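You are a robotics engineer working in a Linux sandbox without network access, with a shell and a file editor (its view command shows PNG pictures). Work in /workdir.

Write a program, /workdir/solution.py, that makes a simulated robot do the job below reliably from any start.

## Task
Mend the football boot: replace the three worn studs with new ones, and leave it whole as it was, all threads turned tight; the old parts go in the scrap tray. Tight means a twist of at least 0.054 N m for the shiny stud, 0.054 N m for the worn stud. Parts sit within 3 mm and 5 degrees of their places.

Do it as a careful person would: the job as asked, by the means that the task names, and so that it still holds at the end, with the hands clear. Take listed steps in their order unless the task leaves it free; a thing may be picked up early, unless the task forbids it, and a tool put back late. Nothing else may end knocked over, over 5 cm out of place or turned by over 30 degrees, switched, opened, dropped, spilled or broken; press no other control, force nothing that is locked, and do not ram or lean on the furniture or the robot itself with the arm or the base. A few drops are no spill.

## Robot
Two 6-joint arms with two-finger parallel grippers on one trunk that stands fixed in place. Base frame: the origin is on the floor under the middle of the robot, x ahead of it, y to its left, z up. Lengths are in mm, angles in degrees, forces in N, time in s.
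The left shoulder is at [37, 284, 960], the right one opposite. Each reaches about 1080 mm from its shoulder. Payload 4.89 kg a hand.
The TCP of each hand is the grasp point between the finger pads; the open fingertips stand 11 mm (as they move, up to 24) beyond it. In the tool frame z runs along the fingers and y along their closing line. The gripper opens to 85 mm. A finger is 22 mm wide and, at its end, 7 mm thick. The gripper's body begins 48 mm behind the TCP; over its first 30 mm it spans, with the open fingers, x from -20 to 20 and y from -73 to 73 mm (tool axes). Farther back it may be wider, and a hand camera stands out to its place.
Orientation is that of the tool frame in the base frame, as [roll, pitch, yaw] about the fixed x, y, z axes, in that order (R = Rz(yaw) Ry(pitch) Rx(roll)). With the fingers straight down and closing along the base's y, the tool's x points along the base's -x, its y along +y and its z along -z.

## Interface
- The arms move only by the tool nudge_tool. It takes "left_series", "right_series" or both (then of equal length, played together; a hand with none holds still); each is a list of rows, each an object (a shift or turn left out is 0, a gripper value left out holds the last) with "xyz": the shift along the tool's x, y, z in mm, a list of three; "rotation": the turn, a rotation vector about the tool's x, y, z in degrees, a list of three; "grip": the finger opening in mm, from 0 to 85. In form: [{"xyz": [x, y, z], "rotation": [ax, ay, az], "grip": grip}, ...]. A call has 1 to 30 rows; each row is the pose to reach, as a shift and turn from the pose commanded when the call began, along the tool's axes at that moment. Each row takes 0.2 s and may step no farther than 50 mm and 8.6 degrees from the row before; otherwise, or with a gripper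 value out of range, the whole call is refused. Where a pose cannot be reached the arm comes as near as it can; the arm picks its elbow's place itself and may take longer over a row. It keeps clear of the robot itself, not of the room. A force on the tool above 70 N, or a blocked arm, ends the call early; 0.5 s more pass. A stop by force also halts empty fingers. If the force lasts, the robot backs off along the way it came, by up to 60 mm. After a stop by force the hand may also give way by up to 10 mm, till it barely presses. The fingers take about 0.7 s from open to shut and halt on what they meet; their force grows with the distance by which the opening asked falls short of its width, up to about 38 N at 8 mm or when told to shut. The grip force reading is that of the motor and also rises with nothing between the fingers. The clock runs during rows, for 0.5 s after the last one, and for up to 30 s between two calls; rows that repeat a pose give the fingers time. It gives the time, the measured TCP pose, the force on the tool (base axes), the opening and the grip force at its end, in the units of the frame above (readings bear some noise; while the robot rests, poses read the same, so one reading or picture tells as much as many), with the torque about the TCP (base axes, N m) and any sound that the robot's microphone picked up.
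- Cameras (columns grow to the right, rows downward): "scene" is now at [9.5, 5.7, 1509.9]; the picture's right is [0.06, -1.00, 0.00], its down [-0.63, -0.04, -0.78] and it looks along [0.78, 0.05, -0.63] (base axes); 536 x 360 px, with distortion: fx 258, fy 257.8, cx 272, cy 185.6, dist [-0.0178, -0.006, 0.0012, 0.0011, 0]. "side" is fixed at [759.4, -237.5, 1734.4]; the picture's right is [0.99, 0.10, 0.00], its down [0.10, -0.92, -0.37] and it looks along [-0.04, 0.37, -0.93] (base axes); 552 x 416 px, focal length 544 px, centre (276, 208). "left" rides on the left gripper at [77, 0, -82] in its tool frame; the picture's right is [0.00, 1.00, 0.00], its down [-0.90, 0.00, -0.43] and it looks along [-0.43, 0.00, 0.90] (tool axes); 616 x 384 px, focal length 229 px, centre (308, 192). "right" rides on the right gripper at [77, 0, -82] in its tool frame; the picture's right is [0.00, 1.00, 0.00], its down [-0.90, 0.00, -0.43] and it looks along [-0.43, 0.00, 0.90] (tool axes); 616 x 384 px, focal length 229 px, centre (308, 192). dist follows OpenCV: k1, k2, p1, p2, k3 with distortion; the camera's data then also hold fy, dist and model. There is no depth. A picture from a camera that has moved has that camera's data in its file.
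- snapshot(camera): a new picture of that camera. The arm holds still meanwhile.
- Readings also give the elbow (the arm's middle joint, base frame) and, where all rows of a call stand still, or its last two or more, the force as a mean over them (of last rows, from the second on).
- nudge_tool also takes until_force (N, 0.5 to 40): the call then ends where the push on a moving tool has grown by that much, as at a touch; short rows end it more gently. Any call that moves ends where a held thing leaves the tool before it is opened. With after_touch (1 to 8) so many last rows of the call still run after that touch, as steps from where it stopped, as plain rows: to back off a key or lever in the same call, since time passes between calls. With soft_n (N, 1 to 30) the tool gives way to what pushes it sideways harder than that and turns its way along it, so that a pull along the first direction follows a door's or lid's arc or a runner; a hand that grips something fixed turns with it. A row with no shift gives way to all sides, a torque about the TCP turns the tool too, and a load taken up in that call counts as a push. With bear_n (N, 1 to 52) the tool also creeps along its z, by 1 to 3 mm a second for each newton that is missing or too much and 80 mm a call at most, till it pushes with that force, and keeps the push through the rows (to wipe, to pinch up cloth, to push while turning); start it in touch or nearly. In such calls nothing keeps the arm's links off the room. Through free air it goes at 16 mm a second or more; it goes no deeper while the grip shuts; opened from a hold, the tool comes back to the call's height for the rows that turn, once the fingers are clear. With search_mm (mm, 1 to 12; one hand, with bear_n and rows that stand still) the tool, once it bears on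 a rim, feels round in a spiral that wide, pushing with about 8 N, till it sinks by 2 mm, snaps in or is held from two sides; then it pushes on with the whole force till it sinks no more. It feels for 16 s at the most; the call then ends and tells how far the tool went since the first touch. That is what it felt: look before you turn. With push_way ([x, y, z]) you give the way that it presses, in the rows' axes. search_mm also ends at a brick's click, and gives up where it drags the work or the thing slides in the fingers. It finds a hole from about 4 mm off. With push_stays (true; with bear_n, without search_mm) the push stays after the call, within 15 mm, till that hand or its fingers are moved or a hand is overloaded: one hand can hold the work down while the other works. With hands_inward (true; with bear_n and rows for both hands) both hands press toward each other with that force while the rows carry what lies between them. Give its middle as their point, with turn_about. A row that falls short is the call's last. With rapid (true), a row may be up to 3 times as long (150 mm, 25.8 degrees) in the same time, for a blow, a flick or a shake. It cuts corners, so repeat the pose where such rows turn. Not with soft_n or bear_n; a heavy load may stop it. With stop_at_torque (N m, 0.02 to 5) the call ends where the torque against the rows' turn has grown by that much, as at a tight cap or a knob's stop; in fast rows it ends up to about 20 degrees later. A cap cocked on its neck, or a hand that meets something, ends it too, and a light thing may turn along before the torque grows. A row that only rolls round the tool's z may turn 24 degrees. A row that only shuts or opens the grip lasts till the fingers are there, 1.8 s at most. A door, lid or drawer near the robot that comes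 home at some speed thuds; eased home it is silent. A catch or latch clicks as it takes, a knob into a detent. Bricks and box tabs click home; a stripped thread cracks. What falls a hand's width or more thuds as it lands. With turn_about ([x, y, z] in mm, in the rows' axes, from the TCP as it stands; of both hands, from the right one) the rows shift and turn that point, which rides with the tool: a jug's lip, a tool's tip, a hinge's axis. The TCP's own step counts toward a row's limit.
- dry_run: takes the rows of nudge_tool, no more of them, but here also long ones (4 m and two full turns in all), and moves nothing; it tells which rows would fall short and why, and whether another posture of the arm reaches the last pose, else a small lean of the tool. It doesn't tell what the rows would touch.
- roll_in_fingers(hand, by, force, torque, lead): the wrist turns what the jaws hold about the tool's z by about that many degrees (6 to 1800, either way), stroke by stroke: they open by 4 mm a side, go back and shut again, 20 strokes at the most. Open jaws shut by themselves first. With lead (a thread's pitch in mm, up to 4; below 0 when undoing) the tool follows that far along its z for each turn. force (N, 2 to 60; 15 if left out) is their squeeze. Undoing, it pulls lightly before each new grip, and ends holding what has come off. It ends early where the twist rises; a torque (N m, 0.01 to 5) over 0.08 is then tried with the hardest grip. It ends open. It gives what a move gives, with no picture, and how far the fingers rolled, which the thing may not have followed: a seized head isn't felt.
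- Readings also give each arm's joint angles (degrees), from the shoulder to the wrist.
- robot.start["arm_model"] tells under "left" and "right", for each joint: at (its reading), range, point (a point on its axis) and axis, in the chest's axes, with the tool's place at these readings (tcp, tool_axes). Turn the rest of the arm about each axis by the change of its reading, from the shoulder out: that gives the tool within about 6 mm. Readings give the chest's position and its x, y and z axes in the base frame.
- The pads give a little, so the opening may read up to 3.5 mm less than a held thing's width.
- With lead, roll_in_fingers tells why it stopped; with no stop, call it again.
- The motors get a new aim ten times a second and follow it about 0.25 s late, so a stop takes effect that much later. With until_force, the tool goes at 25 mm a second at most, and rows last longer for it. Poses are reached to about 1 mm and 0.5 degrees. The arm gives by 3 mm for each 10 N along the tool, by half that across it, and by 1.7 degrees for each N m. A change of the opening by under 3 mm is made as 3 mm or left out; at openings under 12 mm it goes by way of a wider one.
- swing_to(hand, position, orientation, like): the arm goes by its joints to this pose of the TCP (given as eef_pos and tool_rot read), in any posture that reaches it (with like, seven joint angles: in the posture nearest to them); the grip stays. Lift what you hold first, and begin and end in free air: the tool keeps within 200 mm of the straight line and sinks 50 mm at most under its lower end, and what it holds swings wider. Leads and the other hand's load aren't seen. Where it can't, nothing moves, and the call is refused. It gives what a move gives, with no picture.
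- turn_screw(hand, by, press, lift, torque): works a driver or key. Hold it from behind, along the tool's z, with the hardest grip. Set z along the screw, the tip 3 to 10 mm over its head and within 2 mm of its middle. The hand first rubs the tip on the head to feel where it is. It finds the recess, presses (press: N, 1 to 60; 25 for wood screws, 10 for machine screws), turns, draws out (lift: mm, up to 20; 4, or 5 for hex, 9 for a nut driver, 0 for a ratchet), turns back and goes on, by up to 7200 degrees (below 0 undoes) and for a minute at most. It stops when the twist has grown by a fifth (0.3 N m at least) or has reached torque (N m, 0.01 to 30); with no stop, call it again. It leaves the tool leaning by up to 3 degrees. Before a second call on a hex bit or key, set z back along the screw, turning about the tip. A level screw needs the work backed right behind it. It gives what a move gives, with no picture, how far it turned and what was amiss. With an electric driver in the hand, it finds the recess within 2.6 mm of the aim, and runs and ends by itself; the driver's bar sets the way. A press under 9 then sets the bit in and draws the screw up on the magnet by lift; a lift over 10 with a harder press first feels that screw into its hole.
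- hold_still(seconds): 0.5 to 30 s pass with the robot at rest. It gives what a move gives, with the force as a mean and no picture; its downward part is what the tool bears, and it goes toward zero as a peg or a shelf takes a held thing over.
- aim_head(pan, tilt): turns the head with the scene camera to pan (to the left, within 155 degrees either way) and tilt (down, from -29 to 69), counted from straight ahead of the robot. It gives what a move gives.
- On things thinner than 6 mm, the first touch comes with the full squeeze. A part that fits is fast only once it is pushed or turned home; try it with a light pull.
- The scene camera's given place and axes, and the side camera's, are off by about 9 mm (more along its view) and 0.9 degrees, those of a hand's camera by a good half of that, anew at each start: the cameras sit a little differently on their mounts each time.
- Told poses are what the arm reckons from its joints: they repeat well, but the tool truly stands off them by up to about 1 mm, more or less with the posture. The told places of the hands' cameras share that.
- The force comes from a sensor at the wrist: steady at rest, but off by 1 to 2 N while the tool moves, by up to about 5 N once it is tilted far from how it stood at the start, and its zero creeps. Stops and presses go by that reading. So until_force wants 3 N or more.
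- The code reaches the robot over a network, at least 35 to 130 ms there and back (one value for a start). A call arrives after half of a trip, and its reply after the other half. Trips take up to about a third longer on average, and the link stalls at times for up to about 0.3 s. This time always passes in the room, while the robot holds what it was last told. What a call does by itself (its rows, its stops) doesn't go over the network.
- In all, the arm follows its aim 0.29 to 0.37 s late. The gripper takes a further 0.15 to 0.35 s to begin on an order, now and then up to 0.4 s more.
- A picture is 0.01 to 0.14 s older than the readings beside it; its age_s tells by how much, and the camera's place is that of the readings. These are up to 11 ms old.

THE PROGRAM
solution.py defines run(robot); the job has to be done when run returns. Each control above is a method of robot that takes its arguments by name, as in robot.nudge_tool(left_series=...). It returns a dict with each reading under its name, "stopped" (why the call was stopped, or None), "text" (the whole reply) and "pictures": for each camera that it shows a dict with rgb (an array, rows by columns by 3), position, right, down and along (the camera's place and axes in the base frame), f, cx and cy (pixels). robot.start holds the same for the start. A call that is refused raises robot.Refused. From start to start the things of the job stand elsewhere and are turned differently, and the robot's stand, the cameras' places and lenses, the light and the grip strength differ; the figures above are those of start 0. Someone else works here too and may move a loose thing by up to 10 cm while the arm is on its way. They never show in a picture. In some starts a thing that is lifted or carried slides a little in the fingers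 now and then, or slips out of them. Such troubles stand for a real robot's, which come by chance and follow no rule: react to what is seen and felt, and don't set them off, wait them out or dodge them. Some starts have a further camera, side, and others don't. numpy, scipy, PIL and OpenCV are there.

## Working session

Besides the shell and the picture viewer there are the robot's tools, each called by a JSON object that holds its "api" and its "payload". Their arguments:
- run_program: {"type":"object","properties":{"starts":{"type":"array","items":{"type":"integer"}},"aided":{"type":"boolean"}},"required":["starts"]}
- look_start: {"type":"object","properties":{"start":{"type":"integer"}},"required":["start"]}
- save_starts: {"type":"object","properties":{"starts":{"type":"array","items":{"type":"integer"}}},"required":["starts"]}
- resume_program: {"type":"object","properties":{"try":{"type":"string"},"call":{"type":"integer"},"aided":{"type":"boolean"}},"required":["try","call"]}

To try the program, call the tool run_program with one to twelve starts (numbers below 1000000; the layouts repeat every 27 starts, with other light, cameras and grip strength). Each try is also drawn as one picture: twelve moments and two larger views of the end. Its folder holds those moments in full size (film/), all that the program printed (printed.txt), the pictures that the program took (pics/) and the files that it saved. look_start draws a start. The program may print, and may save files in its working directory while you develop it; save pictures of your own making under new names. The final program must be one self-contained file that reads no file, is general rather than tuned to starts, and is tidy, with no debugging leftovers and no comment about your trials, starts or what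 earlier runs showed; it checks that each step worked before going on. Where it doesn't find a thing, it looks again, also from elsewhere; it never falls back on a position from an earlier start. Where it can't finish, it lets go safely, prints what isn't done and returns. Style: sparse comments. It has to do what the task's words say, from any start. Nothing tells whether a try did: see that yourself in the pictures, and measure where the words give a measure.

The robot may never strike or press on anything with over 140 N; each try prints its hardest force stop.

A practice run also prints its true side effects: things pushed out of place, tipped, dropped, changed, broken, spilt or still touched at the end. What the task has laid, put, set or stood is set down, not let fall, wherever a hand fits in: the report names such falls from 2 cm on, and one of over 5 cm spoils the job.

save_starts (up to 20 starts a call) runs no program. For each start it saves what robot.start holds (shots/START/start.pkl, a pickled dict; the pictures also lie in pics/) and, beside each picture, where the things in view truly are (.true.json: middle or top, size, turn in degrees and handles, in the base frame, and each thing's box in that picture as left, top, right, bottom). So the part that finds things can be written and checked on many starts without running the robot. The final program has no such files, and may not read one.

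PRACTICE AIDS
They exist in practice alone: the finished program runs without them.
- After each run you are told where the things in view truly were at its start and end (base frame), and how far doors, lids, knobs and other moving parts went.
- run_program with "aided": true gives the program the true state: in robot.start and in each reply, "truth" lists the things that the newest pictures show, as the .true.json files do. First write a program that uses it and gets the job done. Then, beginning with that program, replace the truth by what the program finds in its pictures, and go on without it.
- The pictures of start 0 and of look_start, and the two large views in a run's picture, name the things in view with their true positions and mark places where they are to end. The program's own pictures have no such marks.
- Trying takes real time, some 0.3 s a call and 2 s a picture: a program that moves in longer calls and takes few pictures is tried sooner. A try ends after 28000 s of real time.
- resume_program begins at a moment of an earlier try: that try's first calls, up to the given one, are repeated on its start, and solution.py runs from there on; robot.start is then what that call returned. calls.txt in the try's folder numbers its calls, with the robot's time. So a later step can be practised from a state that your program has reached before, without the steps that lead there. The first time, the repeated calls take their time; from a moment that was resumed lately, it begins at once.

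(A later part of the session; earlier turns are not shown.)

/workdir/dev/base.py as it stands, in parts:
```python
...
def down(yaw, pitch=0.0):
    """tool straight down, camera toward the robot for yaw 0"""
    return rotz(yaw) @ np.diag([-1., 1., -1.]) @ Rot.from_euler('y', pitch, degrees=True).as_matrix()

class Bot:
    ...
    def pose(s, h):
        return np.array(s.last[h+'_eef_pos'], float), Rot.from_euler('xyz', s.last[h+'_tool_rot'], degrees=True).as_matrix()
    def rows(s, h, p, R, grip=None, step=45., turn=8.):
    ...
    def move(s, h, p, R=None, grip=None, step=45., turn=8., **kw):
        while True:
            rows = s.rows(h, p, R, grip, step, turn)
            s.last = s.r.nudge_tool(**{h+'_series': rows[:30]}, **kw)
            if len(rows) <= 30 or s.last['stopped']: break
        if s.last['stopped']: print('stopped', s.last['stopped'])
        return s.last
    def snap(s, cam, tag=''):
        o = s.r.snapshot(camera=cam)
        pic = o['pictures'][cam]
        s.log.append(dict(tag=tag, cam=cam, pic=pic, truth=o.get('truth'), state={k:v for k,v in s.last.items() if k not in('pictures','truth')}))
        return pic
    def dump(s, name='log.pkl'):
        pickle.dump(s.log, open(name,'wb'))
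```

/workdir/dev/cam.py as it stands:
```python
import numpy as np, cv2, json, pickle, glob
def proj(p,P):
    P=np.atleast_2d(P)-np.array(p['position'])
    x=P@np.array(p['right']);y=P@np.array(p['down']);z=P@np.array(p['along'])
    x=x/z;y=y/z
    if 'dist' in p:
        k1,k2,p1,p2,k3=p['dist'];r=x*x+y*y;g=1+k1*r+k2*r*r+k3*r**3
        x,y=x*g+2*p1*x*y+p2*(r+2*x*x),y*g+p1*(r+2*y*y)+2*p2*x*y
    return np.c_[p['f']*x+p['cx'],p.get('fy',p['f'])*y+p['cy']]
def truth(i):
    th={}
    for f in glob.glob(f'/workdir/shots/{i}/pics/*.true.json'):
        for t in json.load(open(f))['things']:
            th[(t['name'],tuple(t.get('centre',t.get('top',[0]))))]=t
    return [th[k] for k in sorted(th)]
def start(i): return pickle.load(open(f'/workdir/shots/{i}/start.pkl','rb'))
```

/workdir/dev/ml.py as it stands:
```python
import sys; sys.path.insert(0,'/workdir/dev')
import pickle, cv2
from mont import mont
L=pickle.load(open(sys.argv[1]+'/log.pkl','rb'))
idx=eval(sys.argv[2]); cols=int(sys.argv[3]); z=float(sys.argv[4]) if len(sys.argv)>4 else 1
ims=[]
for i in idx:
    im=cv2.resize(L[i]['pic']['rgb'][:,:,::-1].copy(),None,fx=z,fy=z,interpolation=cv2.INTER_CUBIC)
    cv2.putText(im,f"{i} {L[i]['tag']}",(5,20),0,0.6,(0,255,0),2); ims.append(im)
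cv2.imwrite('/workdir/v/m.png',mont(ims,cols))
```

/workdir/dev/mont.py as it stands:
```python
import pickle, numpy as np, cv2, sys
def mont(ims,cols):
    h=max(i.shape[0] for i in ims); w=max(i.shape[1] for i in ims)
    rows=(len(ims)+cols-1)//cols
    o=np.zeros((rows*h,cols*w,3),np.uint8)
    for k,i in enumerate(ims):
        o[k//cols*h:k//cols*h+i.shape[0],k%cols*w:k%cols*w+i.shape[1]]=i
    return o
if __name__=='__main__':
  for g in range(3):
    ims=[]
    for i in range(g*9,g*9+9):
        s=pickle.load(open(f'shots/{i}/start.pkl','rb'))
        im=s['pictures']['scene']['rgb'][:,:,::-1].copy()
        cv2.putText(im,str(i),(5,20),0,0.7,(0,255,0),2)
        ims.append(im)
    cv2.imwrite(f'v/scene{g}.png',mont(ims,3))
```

View /workdir/v/m.png

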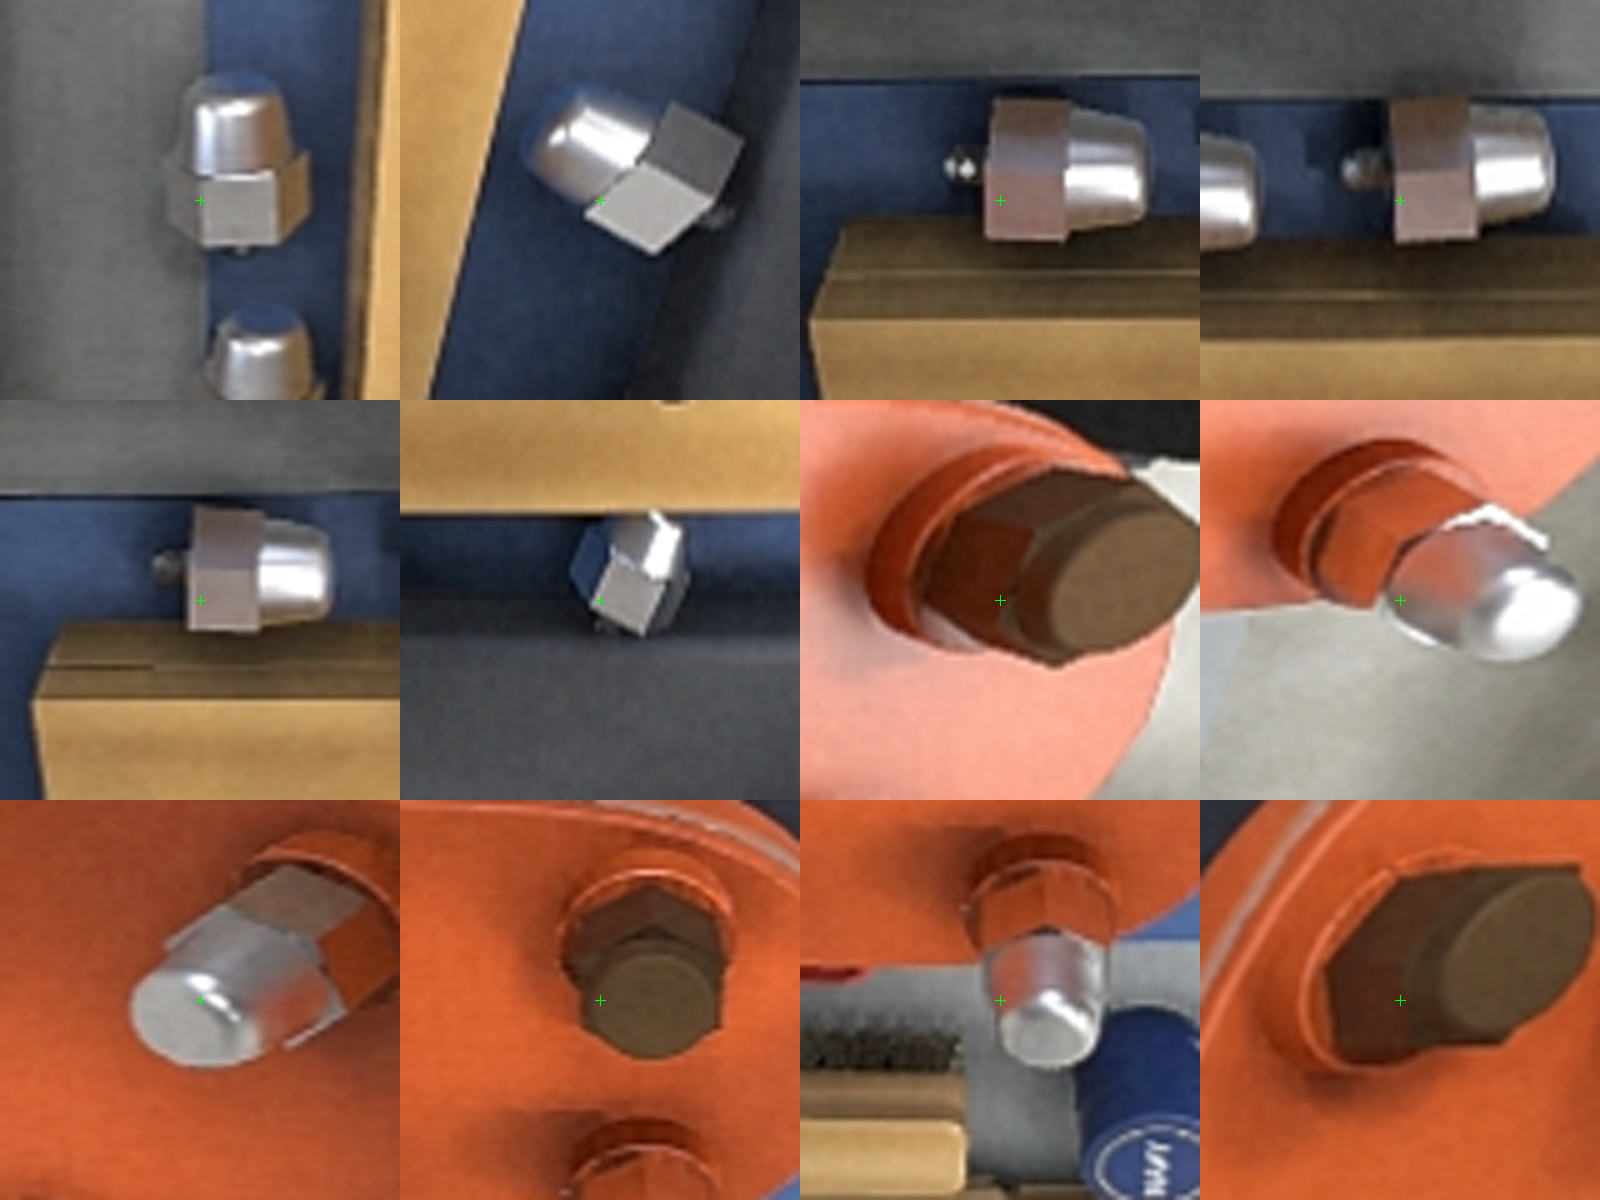

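View /workdir/v/m2.png

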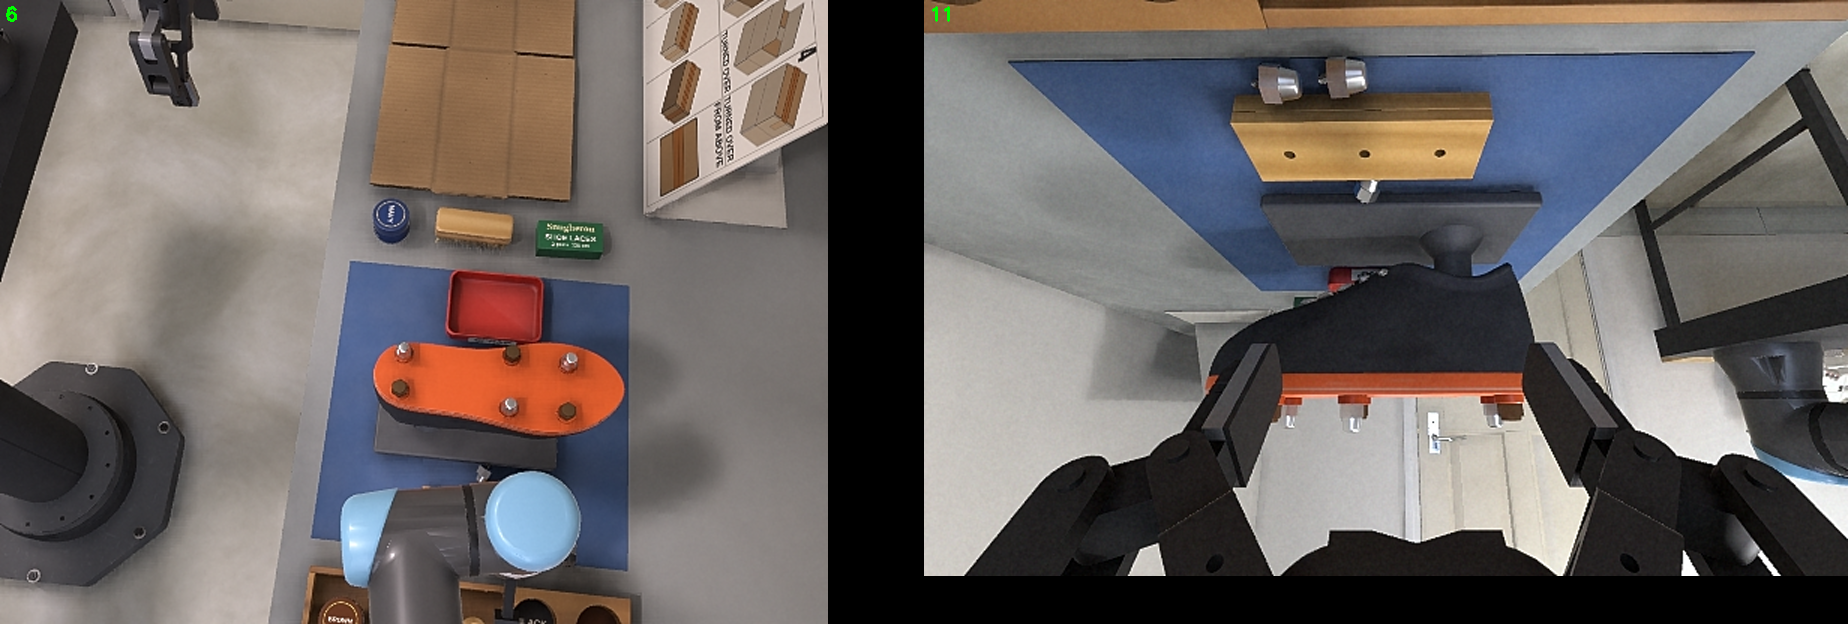

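```bash
cd /workdir && python3 - <<'E'
import sys; sys.path.insert(0,'dev')
from cam import *
L=pickle.load(open('runs/003_start0/log.pkl','rb'))
for l in L: print(l['state']['right_eef_pos'],l['state']['right_tool_rot'],l['state']['right_joint angles'])
for i in [0,1,5,16]:
    m=start(i)['arm_model']['right']; print(m['point'],m['tcp'],m['range'])
from scipy.spatial.transform import Rotation as Rot
from scipy.optimize import least_squares
s=start(0)
def fk(m,q):
    R=np.array(m['tool_axes']).T; p=np.array(m['tcp'])
    for j in range(6,-1,-1):
        a=np.array(m['axis'][j]); 
        if not a.any(): continue
        Q=Rot.from_rotvec(a/np.linalg.norm(a)*np.radians(q[j]-m['at'][j])).as_matrix()
        c=np.array(m['point'][j]); p=c+Q@(p-c); R=Q@R
    return p+[0,0,960],R
for l in L:
    p,R=fk(s['arm_model']['right'],l['state']['right_joint angles']); print(np.round(p-l['state']['right_eef_pos'],1))
E
```

```text
[759.7, -109.9, 1050.0] [179.9, 0.1, 179.9] [13.8, 37.9, 0.0, 52.6, 90.6, 90.0, 13.9]
[799.7, -129.5, 960.6] [180.0, 0.1, 179.9] [11.7, 44.1, 0.0, 55.1, 99.3, 90.0, 11.8]
[839.8, -146.0, 859.4] [-180.0, -0.1, -179.6] [10.0, 53.3, 0.0, 53.4, 106.5, 90.0, 9.6]
[843.0, -145.9, 800.1] [180.0, -0.1, 179.9] [10.0, 57.0, 0.0, 55.4, 112.3, 90.0, 10.1]
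[843.0, -145.9, 800.4] [-180.0, 0.0, -90.0] [10.0, 57.0, 0.0, 55.4, 112.4, 90.0, -80.0]
[843.3, -145.9, 780.0] [-180.0, 0.0, -90.1] [10.0, 58.3, 0.0, 56.0, 114.3, 90.0, -79.9]
[843.3, -145.9, 780.0] [-180.0, 0.0, -90.1] [10.0, 58.3, 0.0, 56.0, 114.3, 90.0, -79.9]
[843.0, -146.2, 999.1] [-180.0, 0.0, -90.1] [10.0, 50.2, 0.0, 38.5, 88.7, 90.0, -79.9]
[830.1, 10.3, 959.7] [-180.0, -0.2, -89.8] [20.5, 65.0, 0.0, 15.8, 80.7, 90.2, -69.7]
[829.6, 42.8, 939.9] [-179.8, 0.3, -90.1] [22.4, 73.6, 0.0, 1.5, 75.4, 89.8, -67.5]
[717.3, -5.3, 931.2] [179.9, -0.1, -90.1] [22.3, 42.5, 0.0, 62.3, 104.6, 90.0, -67.5]
[800.1, -159.8, 899.0] [179.8, 44.8, -90.1] [-3.4, 43.4, 0.0, 75.9, 115.8, 45.3, -94.8]
[800.1, -159.8, 899.0] [179.8, 44.8, -90.1] [-3.4, 43.4, 0.0, 75.9, 115.8, 45.3, -94.8]
[[60.0, -420.0, 0.0], [37.3, -283.9, 0.0], [37.3, -283.9, 0.0], [60.6, -412.8, 425.0], [443.1, -348.9, 481.8], [422.2, -223.6, 481.8], [520.9, -207.0, 381.9]] [521.0, -206.9, 239.8] [[-170.0, 170.0], [-95.0, 112.0], [0.0, 0.0], [2.0, 164.0], [-66.0, 273.0], [-170.0, 170.0], [-175.0, 175.0]]
[[60.0, -420.0, 0.0], [14.5, -289.7, 0.0], [14.5, -289.7, 0.0], [128.3, -388.8, 418.4], [497.6, -259.9, 393.6], [455.8, -140.0, 393.6], [550.3, -107.0, 293.6]] [550.3, -107.0, 151.6] [[-170.0, 170.0], [-95.0, 112.0], [0.0, 0.0], [2.0, 164.0], [-66.0, 273.0], [-170.0, 170.0], [-175.0, 175.0]]
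[[60.0, -420.0, 0.0], [70.6, -282.4, 0.0], [70.6, -282.4, 0.0], [21.2, -410.0, 423.2], [409.0, -439.9, 472.3], [418.7, -313.3, 472.3], [518.4, -320.9, 372.3]] [518.5, -320.9, 230.3] [[-170.0, 170.0], [-95.0, 112.0], [0.0, 0.0], [2.0, 164.0], [-66.0, 273.0], [-170.0, 170.0], [-175.0, 175.0]]
[[60.0, -420.0, 0.0], [135.8, -304.7, 0.0], [135.8, -304.7, 0.0], [-59.2, -333.3, 398.7], [268.4, -548.5, 392.2], [338.1, -442.4, 392.2], [421.6, -497.3, 292.2]] [421.5, -497.3, 150.1] [[-170.0, 170.0], [-95.0, 112.0], [0.0, 0.0], [2.0, 164.0], [-66.0, 273.0], [-170.0, 170.0], [-175.0, 175.0]]
[ 0.1 -0.2  0. ]
[-0.  -0.4  0. ]
[-0.1 -0.4 -0.5]
[-0.3  0.  -0.3]
[ 0.2  0.1 -0.4]
[-0.1  0.1 -0.1]
[-0.1  0.1 -0.1]
[-0.2  0.3 -0.3]
[-0.2 -0.3  0.3]
[-0.2  0.2 -0.7]
[-0.1 -0.3 -0.4]
[-0.1  0.7  0.1]
[-0.1  0.7  0.1]
```

```bash
cd /workdir && cat >> dev/base.py <<'E'

def brief(o, h):
    keys=[h+'_eef_pos',h+'_tool_rot',h+'_contact_force',h+'_wrist_torque',h+'_width',h+'_finger_force']
    std=('time','left_','right_','chest','head pan','right joints','left joints')
    extra=[l for l in o['text'].split('\n') if not l.startswith(std)]
    return ' t=%s '%o.get('time')+' '.join(str(o[k]) for k in keys)+' '+str(o['stopped'])+' '+' | '.join(extra)
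def studs(o):
    return [(t['name'][0],t['centre'],t['yaw'],t['tilt']) for t in o['truth'] if 'stud' in t['name'] and 'rack' not in t['name']]
E
cat > dev/e2.py <<'E'
def run(robot):
    b = Bot(robot); h='right'
    def say(tag): print(tag, brief(b.last,h))
    for tgt in ([891,-13,927],[891,-63,927]):
        o=robot.dry_run(right_series=b.rows(h,tgt,down(30))); print(o['text'])
    b.move(h,[716,-6,1000],down(30),grip=30); say('above')
    b.move(h,[716,-6,927.8],down(30),grip=30,step=20); say('at'); b.snap(h,'at')
    b.last=robot.nudge_tool(right_series=[dict(grip=10)]); say('grip'); b.snap(h,'grip')
    for k in range(4):
        b.last=robot.roll_in_fingers(hand=h,by=-900,lead=-0.8,force=25); say('roll'); b.snap(h,'roll'); print([s for s in studs(b.log[-1]) if s[0]=='w'])
        if b.last[h+'_width']<19.5: break
    p,R=b.pose(h)
    b.move(h,p+[0,0,30],R,step=10); say('lift'); b.snap(h,'lift'); print([s for s in studs(b.log[-1]) if s[0]=='w'])
    b.move(h,[716,-6,980],down(30)); b.snap(h,'up')
    b.move(h,[740,-6,945],down(0)); b.snap(h,'hole')
    b.move(h,[716,30,945],down(90)); b.snap(h,'hole')
    b.dump()
E
cat dev/base.py dev/e2.py > solution.py
```

```text
(no output)
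```

{"api": "run_program", "payload": {"starts": [0], "aided": true}}

```text
start 0: the program ran to its end; ended at 211 s after 21 calls; force stops 0; side effects: worn0 is still touched; picture: runs/004_start0/film.png
truly, at the start (base frame, mm): shiny stud middle [826.0, -146.0, 749.0], turned -169.0 degrees; shiny stud middle [716.0, 35.0, 909.0], turned 0.0 degrees; shiny stud middle [831.0, -14.0, 909.0], turned 0.0 degrees; shiny stud middle [860.0, -143.0, 749.0], turned 176.0 degrees; shiny stud middle [819.0, -56.0, 751.0], turned 109.0 degrees; shiny stud middle [891.0, 41.0, 909.0], turned 0.0 degrees; worn stud middle [716.0, -6.0, 906.0], turned 0.0 degrees; worn stud middle [831.0, 44.0, 906.0], turned 0.0 degrees; worn stud middle [891.0, -13.0, 906.0], turned 0.0 degrees; scrap tray top [818.0, 155.0, 745.0], turned 0.0 degrees; navy cream jar middle [673.0, 263.0, 761.0], turned -90.0 degrees
truly, at the end (base frame, mm): shiny stud middle [826.0, -146.0, 749.0], turned -169.0 degrees; shiny stud middle [716.0, 37.0, 910.0], turned 0.0 degrees; shiny stud middle [831.0, -13.0, 910.0], turned 0.0 degrees; shiny stud middle [860.0, -143.0, 749.0], turned 176.0 degrees; shiny stud middle [819.0, -56.0, 751.0], turned 101.0 degrees; shiny stud middle [891.0, 42.0, 910.0], turned 0.0 degrees; worn stud middle [722.0, 25.0, 923.0], turned 60.0 degrees; worn stud middle [831.0, 45.0, 906.0], turned 0.0 degrees; worn stud middle [891.0, -12.0, 907.0], turned 0.0 degrees; scrap tray top [818.0, 155.0, 745.0], turned 0.0 degrees; football boot middle [818.0, 15.0, 822.0], turned 0.0 degrees; stud rack middle [818.0, -105.0, 751.0], turned 0.0 degrees; scrap tray middle [818.0, 155.0, 754.0], turned 0.0 degrees; navy cream jar middle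 [673.0, 263.0, 761.0], turned -90.0 degrees; suede brush middle [783.0, 263.0, 760.0], turned -2.0 degrees; black cream jar middle [752.0, -236.0, 769.0], turned 0.0 degrees
right hand would fall short: row 12 (row 12: joint 3 at its end (1 is at the shoulder); short by 33.0 mm and 2.0 degrees; no clear posture reaches the last pose from here; it does with the tool turned by [29.0, -8.0, 0.0] degrees about the base axes)
right hand would fall short: row 11 (row 11: joint 3 at its end (1 is at the shoulder); short by 5.0 mm and 0.0 degrees; no clear posture reaches the last pose from here; it does with the tool turned by [8.0, -13.0, 0.0] degrees about the base axes)
above  t=3.4 [715.6, -6.4, 1000.6] [180.0, 0.2, -150.2] [-0.1, -0.2, -0.2] [0.02, -0.02, 0.01] 30.4 0.0 None 
at  t=5.8 [715.7, -5.2, 927.3] [179.9, 0.0, -149.7] [-0.2, -0.3, -0.1] [0.05, -0.04, 0.02] 30.4 0.0 None 
grip  t=7.5 [716.2, -5.8, 927.6] [-179.9, -0.1, -149.7] [0.1, -3.7, 0.4] [0.03, -0.01, 0.03] 16.0 24.6 None 
roll  t=76.3 [716.2, -5.8, 929.6] [179.8, -0.7, -10.1] [0.0, 0.2, -0.3] [-0.02, -0.02, -0.01] 24.8 0.1 None fingers rolled: -860.0 | strokes: 6
[('w', [716.0, -6.0, 908.0], 140.0, 0), ('w', [831.0, 44.0, 906.0], 0.0, 0), ('w', [891.0, -13.0, 906.0], 0.0, 0)]
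roll  t=139.1 [716.5, -6.1, 932.9] [-179.3, -0.9, -10.4] [-0.3, 0.4, 0.1] [-0.04, -0.06, 0.0] 24.8 0.0 None fingers rolled: -720.0 | strokes: 5
[('w', [716.0, -6.0, 909.0], 140.0, 0), ('w', [831.0, 44.0, 906.0], 0.0, 0), ('w', [891.0, -13.0, 906.0], 0.0, 0)]
roll  t=200.3 [716.0, -6.0, 939.7] [-179.3, -0.8, -10.7] [-0.4, 0.2, -0.4] [-0.03, -0.05, -0.02] 16.0 37.8 it has come off its thread and is still held fingers rolled: -720.0 | strokes: 5 | stopped: it has come off its thread and is still held
[('w', [716.0, -6.0, 916.0], 139.0, 2), ('w', [831.0, 44.0, 906.0], 0.0, 0), ('w', [891.0, -13.0, 906.0], 0.0, 0)]
lift  t=201.7 [715.8, -5.9, 969.2] [-179.3, -0.8, -10.7] [-0.1, 0.1, -0.7] [0.0, -0.02, 0.0] 16.0 37.2 None 
[('w', [716.0, -6.0, 946.0], 139.0, 2), ('w', [831.0, 44.0, 906.0], 0.0, 0), ('w', [891.0, -13.0, 906.0], 0.0, 0)]
```

```bash
cd /workdir && cat runs/004_start0/calls.txt | tail -12; python3 dev/ml.py runs/004_start0 "[0,1,2,4,5,6,7,8]" 3 1
```

```text
10 139.1 s roll_in_fingers
11 139.2 s snapshot
12 200.3 s roll_in_fingers
13 200.4 s snapshot
14 201.7 s nudge_tool
15 201.8 s snapshot
16 206.2 s nudge_tool
17 206.3 s snapshot
18 207.9 s nudge_tool
19 208.0 s snapshot
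20 211.1 s nudge_tool
21 211.3 s snapshot
```

View /workdir/v/m.png

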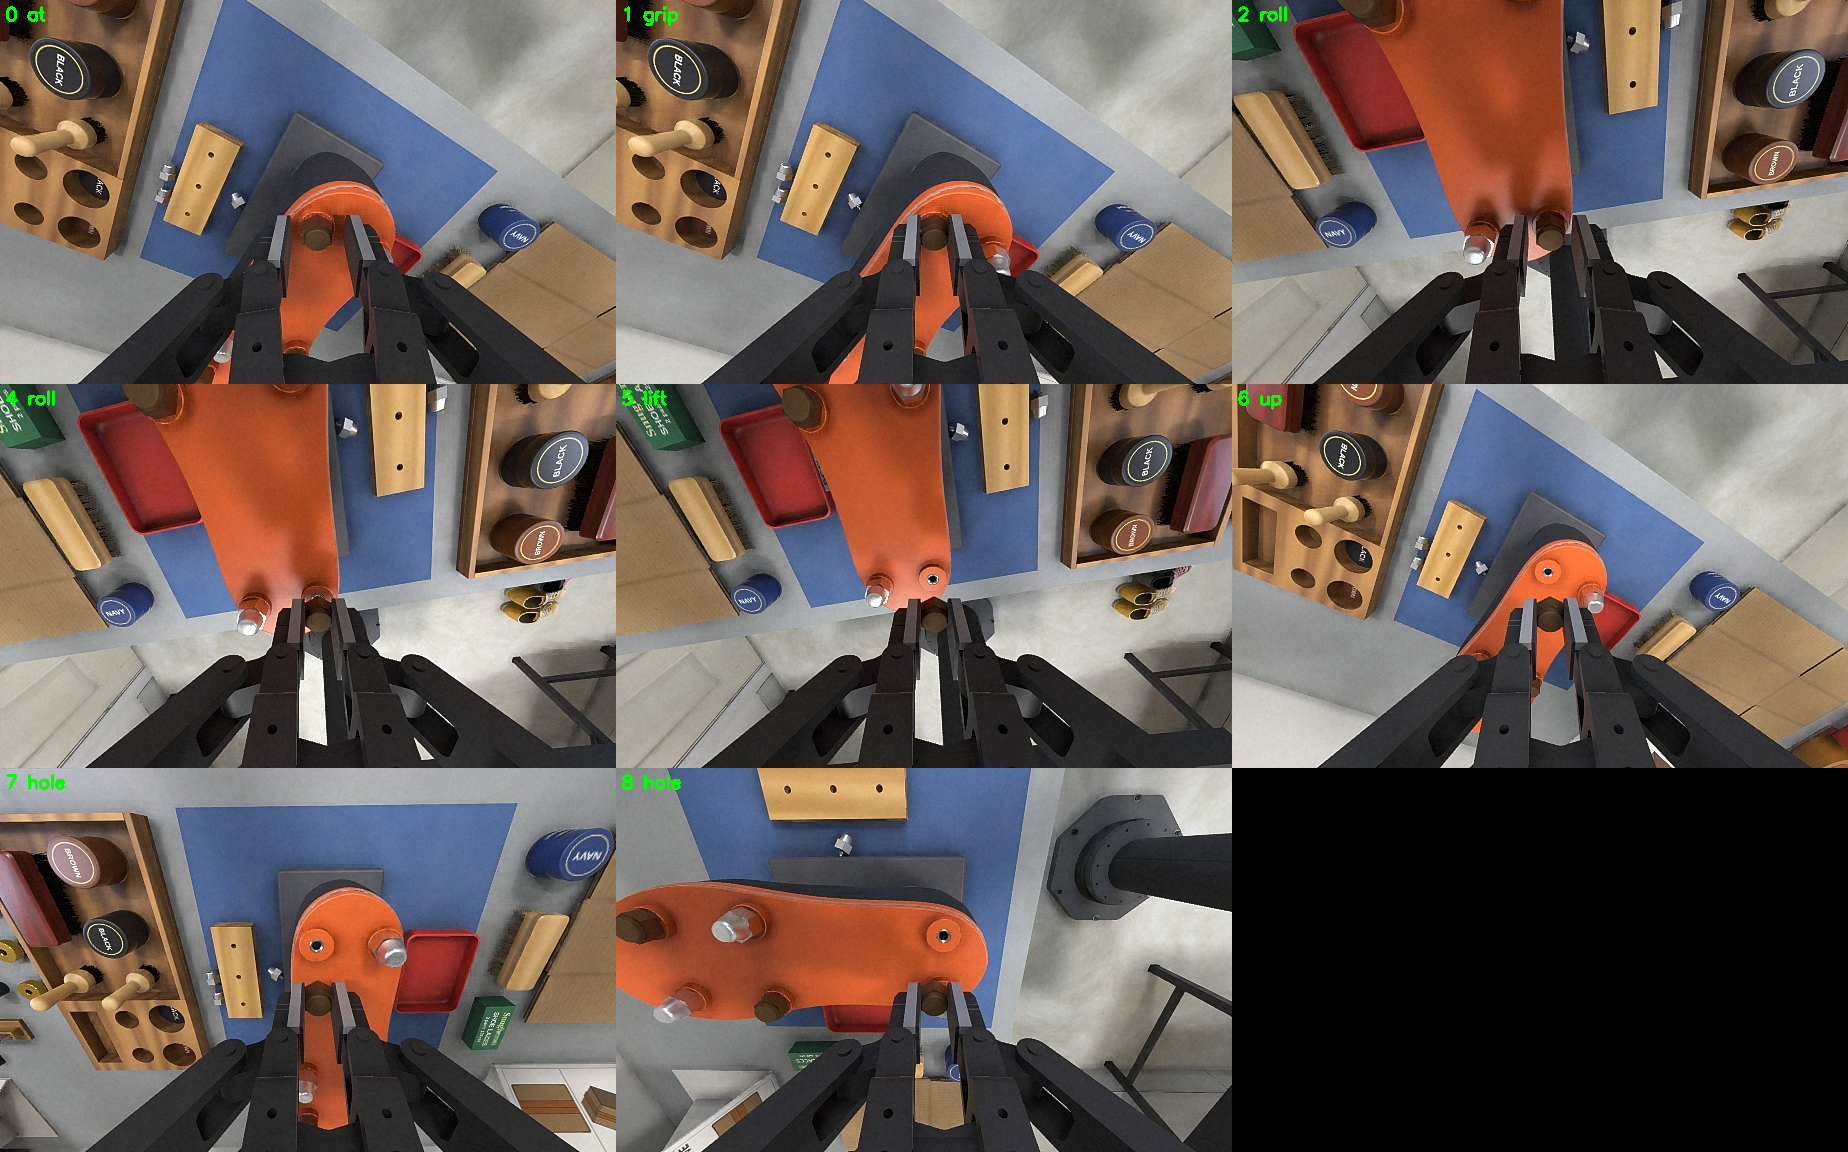

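```bash
cd /workdir && cat > dev/e3.py <<'E'
def run(robot):
    b = Bot(robot); h='right'
    def say(tag,tr=True):
        o=b.last
        print(tag, brief(b.last,h))
    def tr(tag):
        b.snap(h,tag); print('   ',[s for s in studs(b.log[-1]) if s[0]=='w'][:1])
    p,R=b.pose(h)
    R=down(169.3)
    for dx in (3,2,1.2,0):
        b.move(h,[716+dx,-6,940],R,step=10); say('above %s'%dx)
        b.move(h,[716+dx,-6,928],R,step=1,until_force=4); say('touch')
        b.last=robot.hold_still(seconds=0.5); say('still'); tr('touch')
    b.last=robot.nudge_tool(right_series=[dict(grip=26)]); say('open'); tr('open')
    b.last=robot.hold_still(seconds=3); tr('open')
    p,_=b.pose(h)
    b.move(h,p+[0,0,30],R,step=10); tr('up')
    b.move(h,[716,-6,932],R,step=10)
    b.last=robot.nudge_tool(right_series=[dict(grip=10)]); say('grip'); tr('grip')
    for k in range(6):
        b.last=robot.nudge_tool(right_series=[dict(rotation=[0,0,10*i]) for i in (1,2,3)]); say('turn'); tr('turn')
        p,R=b.pose(h)
        b.move(h,p+[0,0,2],R,step=1); say('pull'); 
        b.move(h,p,R,step=1); 
    b.dump()
E
cat dev/base.py dev/e3.py > solution.py
```

```text
(no output)
```

{"api": "resume_program", "payload": {"try": "runs/004_start0", "call": 14, "aided": true}}

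```text
start 0: the program ran to its end; ended at 253 s after 49 calls; force stops 0; side effects: worn0 is still touched; picture: runs/005_start0/film.png
truly, at the start (base frame, mm): shiny stud middle [826.0, -146.0, 749.0], turned -169.0 degrees; shiny stud middle [716.0, 35.0, 909.0], turned 0.0 degrees; shiny stud middle [831.0, -14.0, 909.0], turned 0.0 degrees; shiny stud middle [860.0, -143.0, 749.0], turned 176.0 degrees; shiny stud middle [819.0, -56.0, 751.0], turned 109.0 degrees; shiny stud middle [891.0, 41.0, 909.0], turned 0.0 degrees; worn stud middle [716.0, -6.0, 906.0], turned 0.0 degrees; worn stud middle [831.0, 44.0, 906.0], turned 0.0 degrees; worn stud middle [891.0, -13.0, 906.0], turned 0.0 degrees; scrap tray top [818.0, 155.0, 745.0], turned 0.0 degrees; navy cream jar middle [673.0, 263.0, 761.0], turned -90.0 degrees
truly, at the end (base frame, mm): shiny stud middle [826.0, -146.0, 749.0], turned -169.0 degrees; shiny stud middle [716.0, 35.0, 909.0], turned 0.0 degrees; shiny stud middle [831.0, -14.0, 909.0], turned 0.0 degrees; shiny stud middle [860.0, -143.0, 749.0], turned 176.0 degrees; shiny stud middle [819.0, -56.0, 751.0], turned 102.0 degrees; shiny stud middle [891.0, 41.0, 909.0], turned 0.0 degrees; worn stud middle [716.0, -6.0, 910.0], turned -40.0 degrees; worn stud middle [831.0, 44.0, 906.0], turned 0.0 degrees; worn stud middle [891.0, -13.0, 906.0], turned 0.0 degrees; scrap tray top [818.0, 155.0, 745.0], turned 0.0 degrees; football boot middle [818.0, 15.0, 822.0], turned 0.0 degrees; stud rack middle [818.0, -105.0, 751.0], turned 0.0 degrees; scrap tray middle [818.0, 155.0, 754.0], turned 0.0 degrees; black cream jar middle [752.0, -236.0, 769.0], turned 0.0 degrees; brown cream jar middle [674.0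, -236.0, 769.0], turned 0.0 degrees; dauber brush middle [818.0, -233.0, 787.0], turned -90.0 degrees
.4] [0.06, -0.01, 0.01] 16.0 37.9 stopped in row 8 (right hand): the force on the tool changed by as much as was asked; the commanded pose now lies on the row's line, as far along as the tool got stopped in row 8 (right hand): the force on the tool changed by as much as was asked; the commanded pose now lies on the row's line, as far along as the tool got
still  t=219.9 [716.6, -5.8, 934.9] [179.8, -0.1, -10.7] [0.1, 0.3, 0.2] [0.02, -0.03, 0.01] 16.0 37.8 None 
    [('w', [716.0, -6.0, 911.0], 139.0, 0)]
open  t=221.4 [715.7, -5.9, 934.9] [179.8, -0.1, -10.7] [-0.2, -0.4, 0.0] [0.06, -0.04, -0.01] 25.6 0.0 None 
    [('w', [716.0, -6.0, 911.0], 139.0, 0)]
    [('w', [716.0, -6.0, 911.0], 139.0, 0)]
    [('w', [716.0, -6.0, 911.0], 139.0, 0)]
grip  t=230.4 [716.2, -5.9, 931.2] [179.8, -0.1, -10.7] [-0.2, 0.0, 0.2] [0.03, -0.03, 0.0] 16.0 21.8 None 
    [('w', [716.0, -6.0, 911.0], 139.0, 0)]
turn  t=231.9 [716.3, -5.9, 931.1] [179.8, 0.0, -40.7] [-0.2, 0.1, -0.2] [-0.02, -0.06, 0.01] 16.0 22.1 None 
    [('w', [716.0, -6.0, 911.0], 109.0, 0)]
pull  t=233.2 [716.3, -5.9, 931.1] [179.8, 0.0, -40.6] [-0.3, 0.2, -5.0] [0.0, -0.1, 0.01] 16.0 22.2 None 
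turn  t=235.4 [716.3, -6.0, 931.1] [179.7, 0.0, -70.6] [-0.9, -0.3, -6.2] [0.04, -0.09, 0.01] 16.0 22.6 None 
    [('w', [716.0, -6.0, 911.0], 80.0, 0)]
pull  t=236.9 [716.3, -6.0, 931.1] [179.7, 0.0, -70.5] [-0.8, 0.4, -11.3] [-0.01, -0.05, 0.01] 16.0 22.2 None 
turn  t=239.2 [716.3, -6.0, 931.3] [179.5, 0.0, -100.8] [-1.3, -0.3, -11.9] [0.02, -0.04, 0.0] 16.0 22.3 None 
    [('w', [716.0, -6.0, 910.0], 49.0, 0)]
pull  t=240.5 [716.4, -5.8, 933.2] [179.5, 0.0, -100.8] [-1.4, -0.6, -12.4] [0.08, -0.03, -0.01] 16.0 22.8 None 
turn  t=242.9 [716.4, -5.8, 933.2] [179.6, -0.3, -130.8] [-1.1, 0.8, -6.1] [-0.01, -0.07, -0.02] 16.0 22.5 None 
    [('w', [716.0, -6.0, 910.0], 19.0, 0)]
pull  t=244.2 [716.4, -5.8, 933.2] [179.6, -0.3, -130.7] [-0.4, 0.2, -11.0] [0.0, 0.0, -0.03] 16.0 22.7 None 
turn  t=246.5 [716.3, -5.8, 933.4] [179.8, -0.3, -160.9] [-1.0, -0.2, -12.7] [0.03, -0.05, 0.0] 16.0 22.2 None 
    [('w', [716.0, -6.0, 910.0], -11.0, 0)]
pull  t=247.8 [716.4, -5.9, 935.2] [179.8, -0.3, -160.9] [-0.6, -0.2, -12.8] [0.04, 0.02, 0.0] 16.0 23.2 None 
turn  t=250.2 [716.5, -5.9, 935.3] [-179.9, -0.4, 169.0] [-1.4, -0.3, -6.4] [0.07, -0.08, 0.01] 16.0 22.5 None 
    [('w', [716.0, -6.0, 910.0], -41.0, 0)]
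pull  t=251.5 [716.5, -5.9, 935.3] [-179.9, -0.4, 169.1] [-1.1, -0.2, -11.1] [0.06, -0.09, -0.03] 16.0 22.4 None
```

```bash
cd /workdir && cat $(ls -d runs/* | tail -1)/printed.txt
```

```text
above 3  t=203.1 [718.5, -5.7, 940.5] [180.0, -0.2, -10.7] [-0.2, -0.2, 0.0] [0.03, -0.06, 0.01] 16.0 37.9 None 
stopped stopped in row 8 (right hand): the force on the tool changed by as much as was asked; the commanded pose now lies on the row's line, as far along as the tool got
touch  t=205.4 [717.1, -6.1, 934.0] [179.8, 0.5, -10.7] [-3.7, -1.0, 0.8] [-0.01, 0.06, 0.0] 16.0 37.7 stopped in row 8 (right hand): the force on the tool changed by as much as was asked; the commanded pose now lies on the row's line, as far along as the tool got stopped in row 8 (right hand): the force on the tool changed by as much as was asked; the commanded pose now lies on the row's line, as far along as the tool got
still  t=206.5 [717.2, -6.1, 934.0] [179.8, 0.6, -10.7] [-6.8, -1.7, 1.2] [-0.03, 0.09, 0.0] 16.0 37.5 None 
    [('w', [716.0, -6.0, 911.0], 139.0, 0)]
above 2  t=207.8 [720.4, -5.6, 940.0] [-180.0, -0.4, -10.7] [0.0, 0.2, -0.2] [-0.04, -0.01, -0.01] 16.0 37.7 None 
stopped stopped in row 8 (right hand): the force on the tool changed by as much as was asked; the commanded pose now lies on the row's line, as far along as the tool got
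touch  t=210.0 [717.5, -6.1, 934.2] [180.0, -0.2, -10.7] [-3.1, -0.7, 0.6] [0.03, 0.06, 0.01] 16.0 38.1 stopped in row 8 (right hand): the force on the tool changed by as much as was asked; the commanded pose now lies on the row's line, as far along as the tool got stopped in row 8 (right hand): the force on the tool changed by as much as was asked; the commanded pose now lies on the row's line, as far along as the tool got
still  t=211.1 [717.5, -6.1, 934.2] [180.0, -0.2, -10.7] [-3.0, -0.6, 0.5] [0.02, 0.07, 0.02] 16.0 37.4 None 
    [('w', [716.0, -6.0, 911.0], 139.0, 0)]
above 1.2  t=212.2 [718.7, -5.8, 941.6] [-179.5, -0.2, -10.7] [-0.6, 0.1, 0.1] [-0.02, -0.09, -0.02] 16.0 38.0 None 
stopped stopped in row 7 (right hand): the force on the tool changed by as much as was asked; the commanded pose now lies on the row's line, as far along as the tool got
touch  t=214.3 [717.5, -6.1, 934.5] [-179.8, 0.0, -10.7] [0.0, 0.3, 0.2] [-0.05, -0.04, 0.0] 16.0 38.0 stopped in row 7 (right hand): the force on the tool changed by as much as was asked; the commanded pose now lies on the row's line, as far along as the tool got stopped in row 7 (right hand): the force on the tool changed by as much as was asked; the commanded pose now lies on the row's line, as far along as the tool got
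still  t=215.4 [717.5, -6.1, 934.5] [-179.8, 0.0, -10.7] [0.0, -0.1, 0.0] [0.01, -0.03, 0.0] 16.0 37.6 None 
    [('w', [716.0, -6.0, 911.0], 139.0, 0)]
above 0  t=216.6 [715.7, -6.4, 940.2] [179.7, -0.1, -10.7] [-0.5, 0.1, -0.4] [-0.01, -0.09, -0.01] 16.0 37.7 None 
stopped stopped in row 8 (right hand): the force on the tool changed by as much as was asked; the commanded pose now lies on the row's line, as far along as the tool got
touch  t=218.8 [716.6, -5.8, 934.9] [179.8, -0.1, -10.7] [0.3, 0.2, 0.4] [0.06, -0.01, 0.01] 16.0 37.9 stopped in row 8 (right hand): the force on the tool changed by as much as was asked; the commanded pose now lies on the row's line, as far along as the tool got stopped in row 8 (right hand): the force on the tool changed by as much as was asked; the commanded pose now lies on the row's line, as far along as the tool got
still  t=219.9 [716.6, -5.8, 934.9] [179.8, -0.1, -10.7] [0.1, 0.3, 0.2] [0.02, -0.03, 0.01] 16.0 37.8 None 
    [('w', [716.0, -6.0, 911.0], 139.0, 0)]
open  t=221.4 [715.7, -5.9, 934.9] [179.8, -0.1, -10.7] [-0.2, -0.4, 0.0] [0.06, -0.04, -0.01] 25.6 0.0 None 
    [('w', [716.0, -6.0, 911.0], 139.0, 0)]
    [('w', [716.0, -6.0, 911.0], 139.0, 0)]
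    [('w', [716.0, -6.0, 911.0], 139.0, 0)]
grip  t=230.4 [716.2, -5.9, 931.2] [179.8, -0.1, -10.7] [-0.2, 0.0, 0.2] [0.03, -0.03, 0.0] 16.0 21.8 None 
    [('w', [716.0, -6.0, 911.0], 139.0, 0)]
turn  t=231.9 [716.3, -5.9, 931.1] [179.8, 0.0, -40.7] [-0.2, 0.1, -0.2] [-0.02, -0.06, 0.01] 16.0 22.1 None 
    [('w', [716.0, -6.0, 911.0], 109.0, 0)]
pull  t=233.2 [716.3, -5.9, 931.1] [179.8, 0.0, -40.6] [-0.3, 0.2, -5.0] [0.0, -0.1, 0.01] 16.0 22.2 None 
turn  t=235.4 [716.3, -6.0, 931.1] [179.7, 0.0, -70.6] [-0.9, -0.3, -6.2] [0.04, -0.09, 0.01] 16.0 22.6 None 
    [('w', [716.0, -6.0, 911.0], 80.0, 0)]
pull  t=236.9 [716.3, -6.0, 931.1] [179.7, 0.0, -70.5] [-0.8, 0.4, -11.3] [-0.01, -0.05, 0.01] 16.0 22.2 None 
turn  t=239.2 [716.3, -6.0, 931.3] [179.5, 0.0, -100.8] [-1.3, -0.3, -11.9] [0.02, -0.04, 0.0] 16.0 22.3 None 
    [('w', [716.0, -6.0, 910.0], 49.0, 0)]
pull  t=240.5 [716.4, -5.8, 933.2] [179.5, 0.0, -100.8] [-1.4, -0.6, -12.4] [0.08, -0.03, -0.01] 16.0 22.8 None 
turn  t=242.9 [716.4, -5.8, 933.2] [179.6, -0.3, -130.8] [-1.1, 0.8, -6.1] [-0.01, -0.07, -0.02] 16.0 22.5 None 
    [('w', [716.0, -6.0, 910.0], 19.0, 0)]
pull  t=244.2 [716.4, -5.8, 933.2] [179.6, -0.3, -130.7] [-0.4, 0.2, -11.0] [0.0, 0.0, -0.03] 16.0 22.7 None 
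turn  t=246.5 [716.3, -5.8, 933.4] [179.8, -0.3, -160.9] [-1.0, -0.2, -12.7] [0.03, -0.05, 0.0] 16.0 22.2 None 
    [('w', [716.0, -6.0, 910.0], -11.0, 0)]
pull  t=247.8 [716.4, -5.9, 935.2] [179.8, -0.3, -160.9] [-0.6, -0.2, -12.8] [0.04, 0.02, 0.0] 16.0 23.2 None 
turn  t=250.2 [716.5, -5.9, 935.3] [-179.9, -0.4, 169.0] [-1.4, -0.3, -6.4] [0.07, -0.08, 0.01] 16.0 22.5 None 
    [('w', [716.0, -6.0, 910.0], -41.0, 0)]
pull  t=251.5 [716.5, -5.9, 935.3] [-179.9, -0.4, 169.1] [-1.1, -0.2, -11.1] [0.06, -0.09, -0.03] 16.0 22.4 None 
```

```bash
cd /workdir && cat > dev/e4.py <<'E'
def run(robot):
    b = Bot(robot); h='right'
    def say(tag): print(tag, brief(b.last,h)[:330])
    def tr(tag):
        b.snap(h,tag); print('   ',[s for s in studs(b.log[-1]) if s[0]=='w'][:1])
    say('start'); print(b.last['text'])
    # state: after the first 30 deg turn (call 28), gripped
    b.last=robot.nudge_tool(right_series=[dict(grip=26)]); say('open')
    p,R=b.pose(h)
    b.move(h,[716.3,-6,931.5],down(19.3+120),grip=26); say('wound')
    t0=time.time()
    for k in range(14):
        b.last=robot.nudge_tool(right_series=[dict(grip=10)]); say('grip')
        rows=[dict(rotation=[0,0,20*i],xyz=[0,0,0.8*20*i/360]) for i in range(1,13)]
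        b.last=robot.nudge_tool(right_series=rows,stop_at_torque=0.05); say('turn'); tr('turn')
        if b.last['stopped']: break
        b.last=robot.nudge_tool(right_series=[dict(grip=26)]+[dict(rotation=[0,0,-24*i]) for i in range(1,11)]); say('back')
    print('wall',time.time()-t0)
    for k in range(40):
        b.last=robot.hold_still(seconds=1); say('still')
        b.last=robot.nudge_tool(right_series=[dict(rotation=[0,0,3])]); 
        if k%5==0: tr('step')
    b.dump()
E
cat dev/base.py dev/e4.py > solution.py; sed -n 14,36p runs/005_start0/calls.txt
```

```text
14 201.7 s nudge_tool
15 203.1 s nudge_tool
16 205.4 s nudge_tool
17 206.5 s hold_still
18 206.7 s snapshot
19 207.8 s nudge_tool
20 210.0 s nudge_tool
21 211.1 s hold_still
22 211.2 s snapshot
23 212.2 s nudge_tool
24 214.3 s nudge_tool
25 215.4 s hold_still
26 215.5 s snapshot
27 216.6 s nudge_tool
28 218.8 s nudge_tool
29 219.9 s hold_still
30 220.0 s snapshot
31 221.4 s nudge_tool
32 221.5 s snapshot
33 225.1 s hold_still
34 225.2 s snapshot
35 226.8 s nudge_tool
36 226.9 s snapshot
```

```bash
cd /workdir && cat > dev/e4.py <<'E'
def run(robot):
    b = Bot(robot); h='right'
    def say(tag): print(tag, brief(b.last,h)[:230])
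    def tr(tag):
        b.snap(h,tag); print('   ',[s for s in studs(b.log[-1]) if s[0]=='w'][:1])
    R=down(169.3)
    b.move(h,[716.3,-6,934.6],R,step=10); say('in')
    b.last=robot.nudge_tool(right_series=[dict(grip=26)]); say('open')
    b.move(h,[716.3,-6,931.8],down(169.3-60),grip=26); say('wound')
    t0=time.time()
    for k in range(14):
        b.last=robot.nudge_tool(right_series=[dict(grip=10)]); say('grip')
        rows=[dict(rotation=[0,0,20*i],xyz=[0,0,0.8*20*i/360]) for i in range(1,13)]
        b.last=robot.nudge_tool(right_series=rows,stop_at_torque=0.05); say('turn'); 
        if b.last['stopped']: break
        b.last=robot.nudge_tool(right_series=[dict(grip=26)]+[dict(rotation=[0,0,-24*i]) for i in range(1,11)]); say('back')
    print('wall',time.time()-t0); tr('turn')
    for k in range(30):
        b.last=robot.hold_still(seconds=1); say('still')
        b.last=robot.nudge_tool(right_series=[dict(rotation=[0,0,3])]); 
        if k%10==0: tr('step')
    tr('end')
    b.dump()
E
cat dev/base.py dev/e4.py > solution.py
```

```text
(no output)
```

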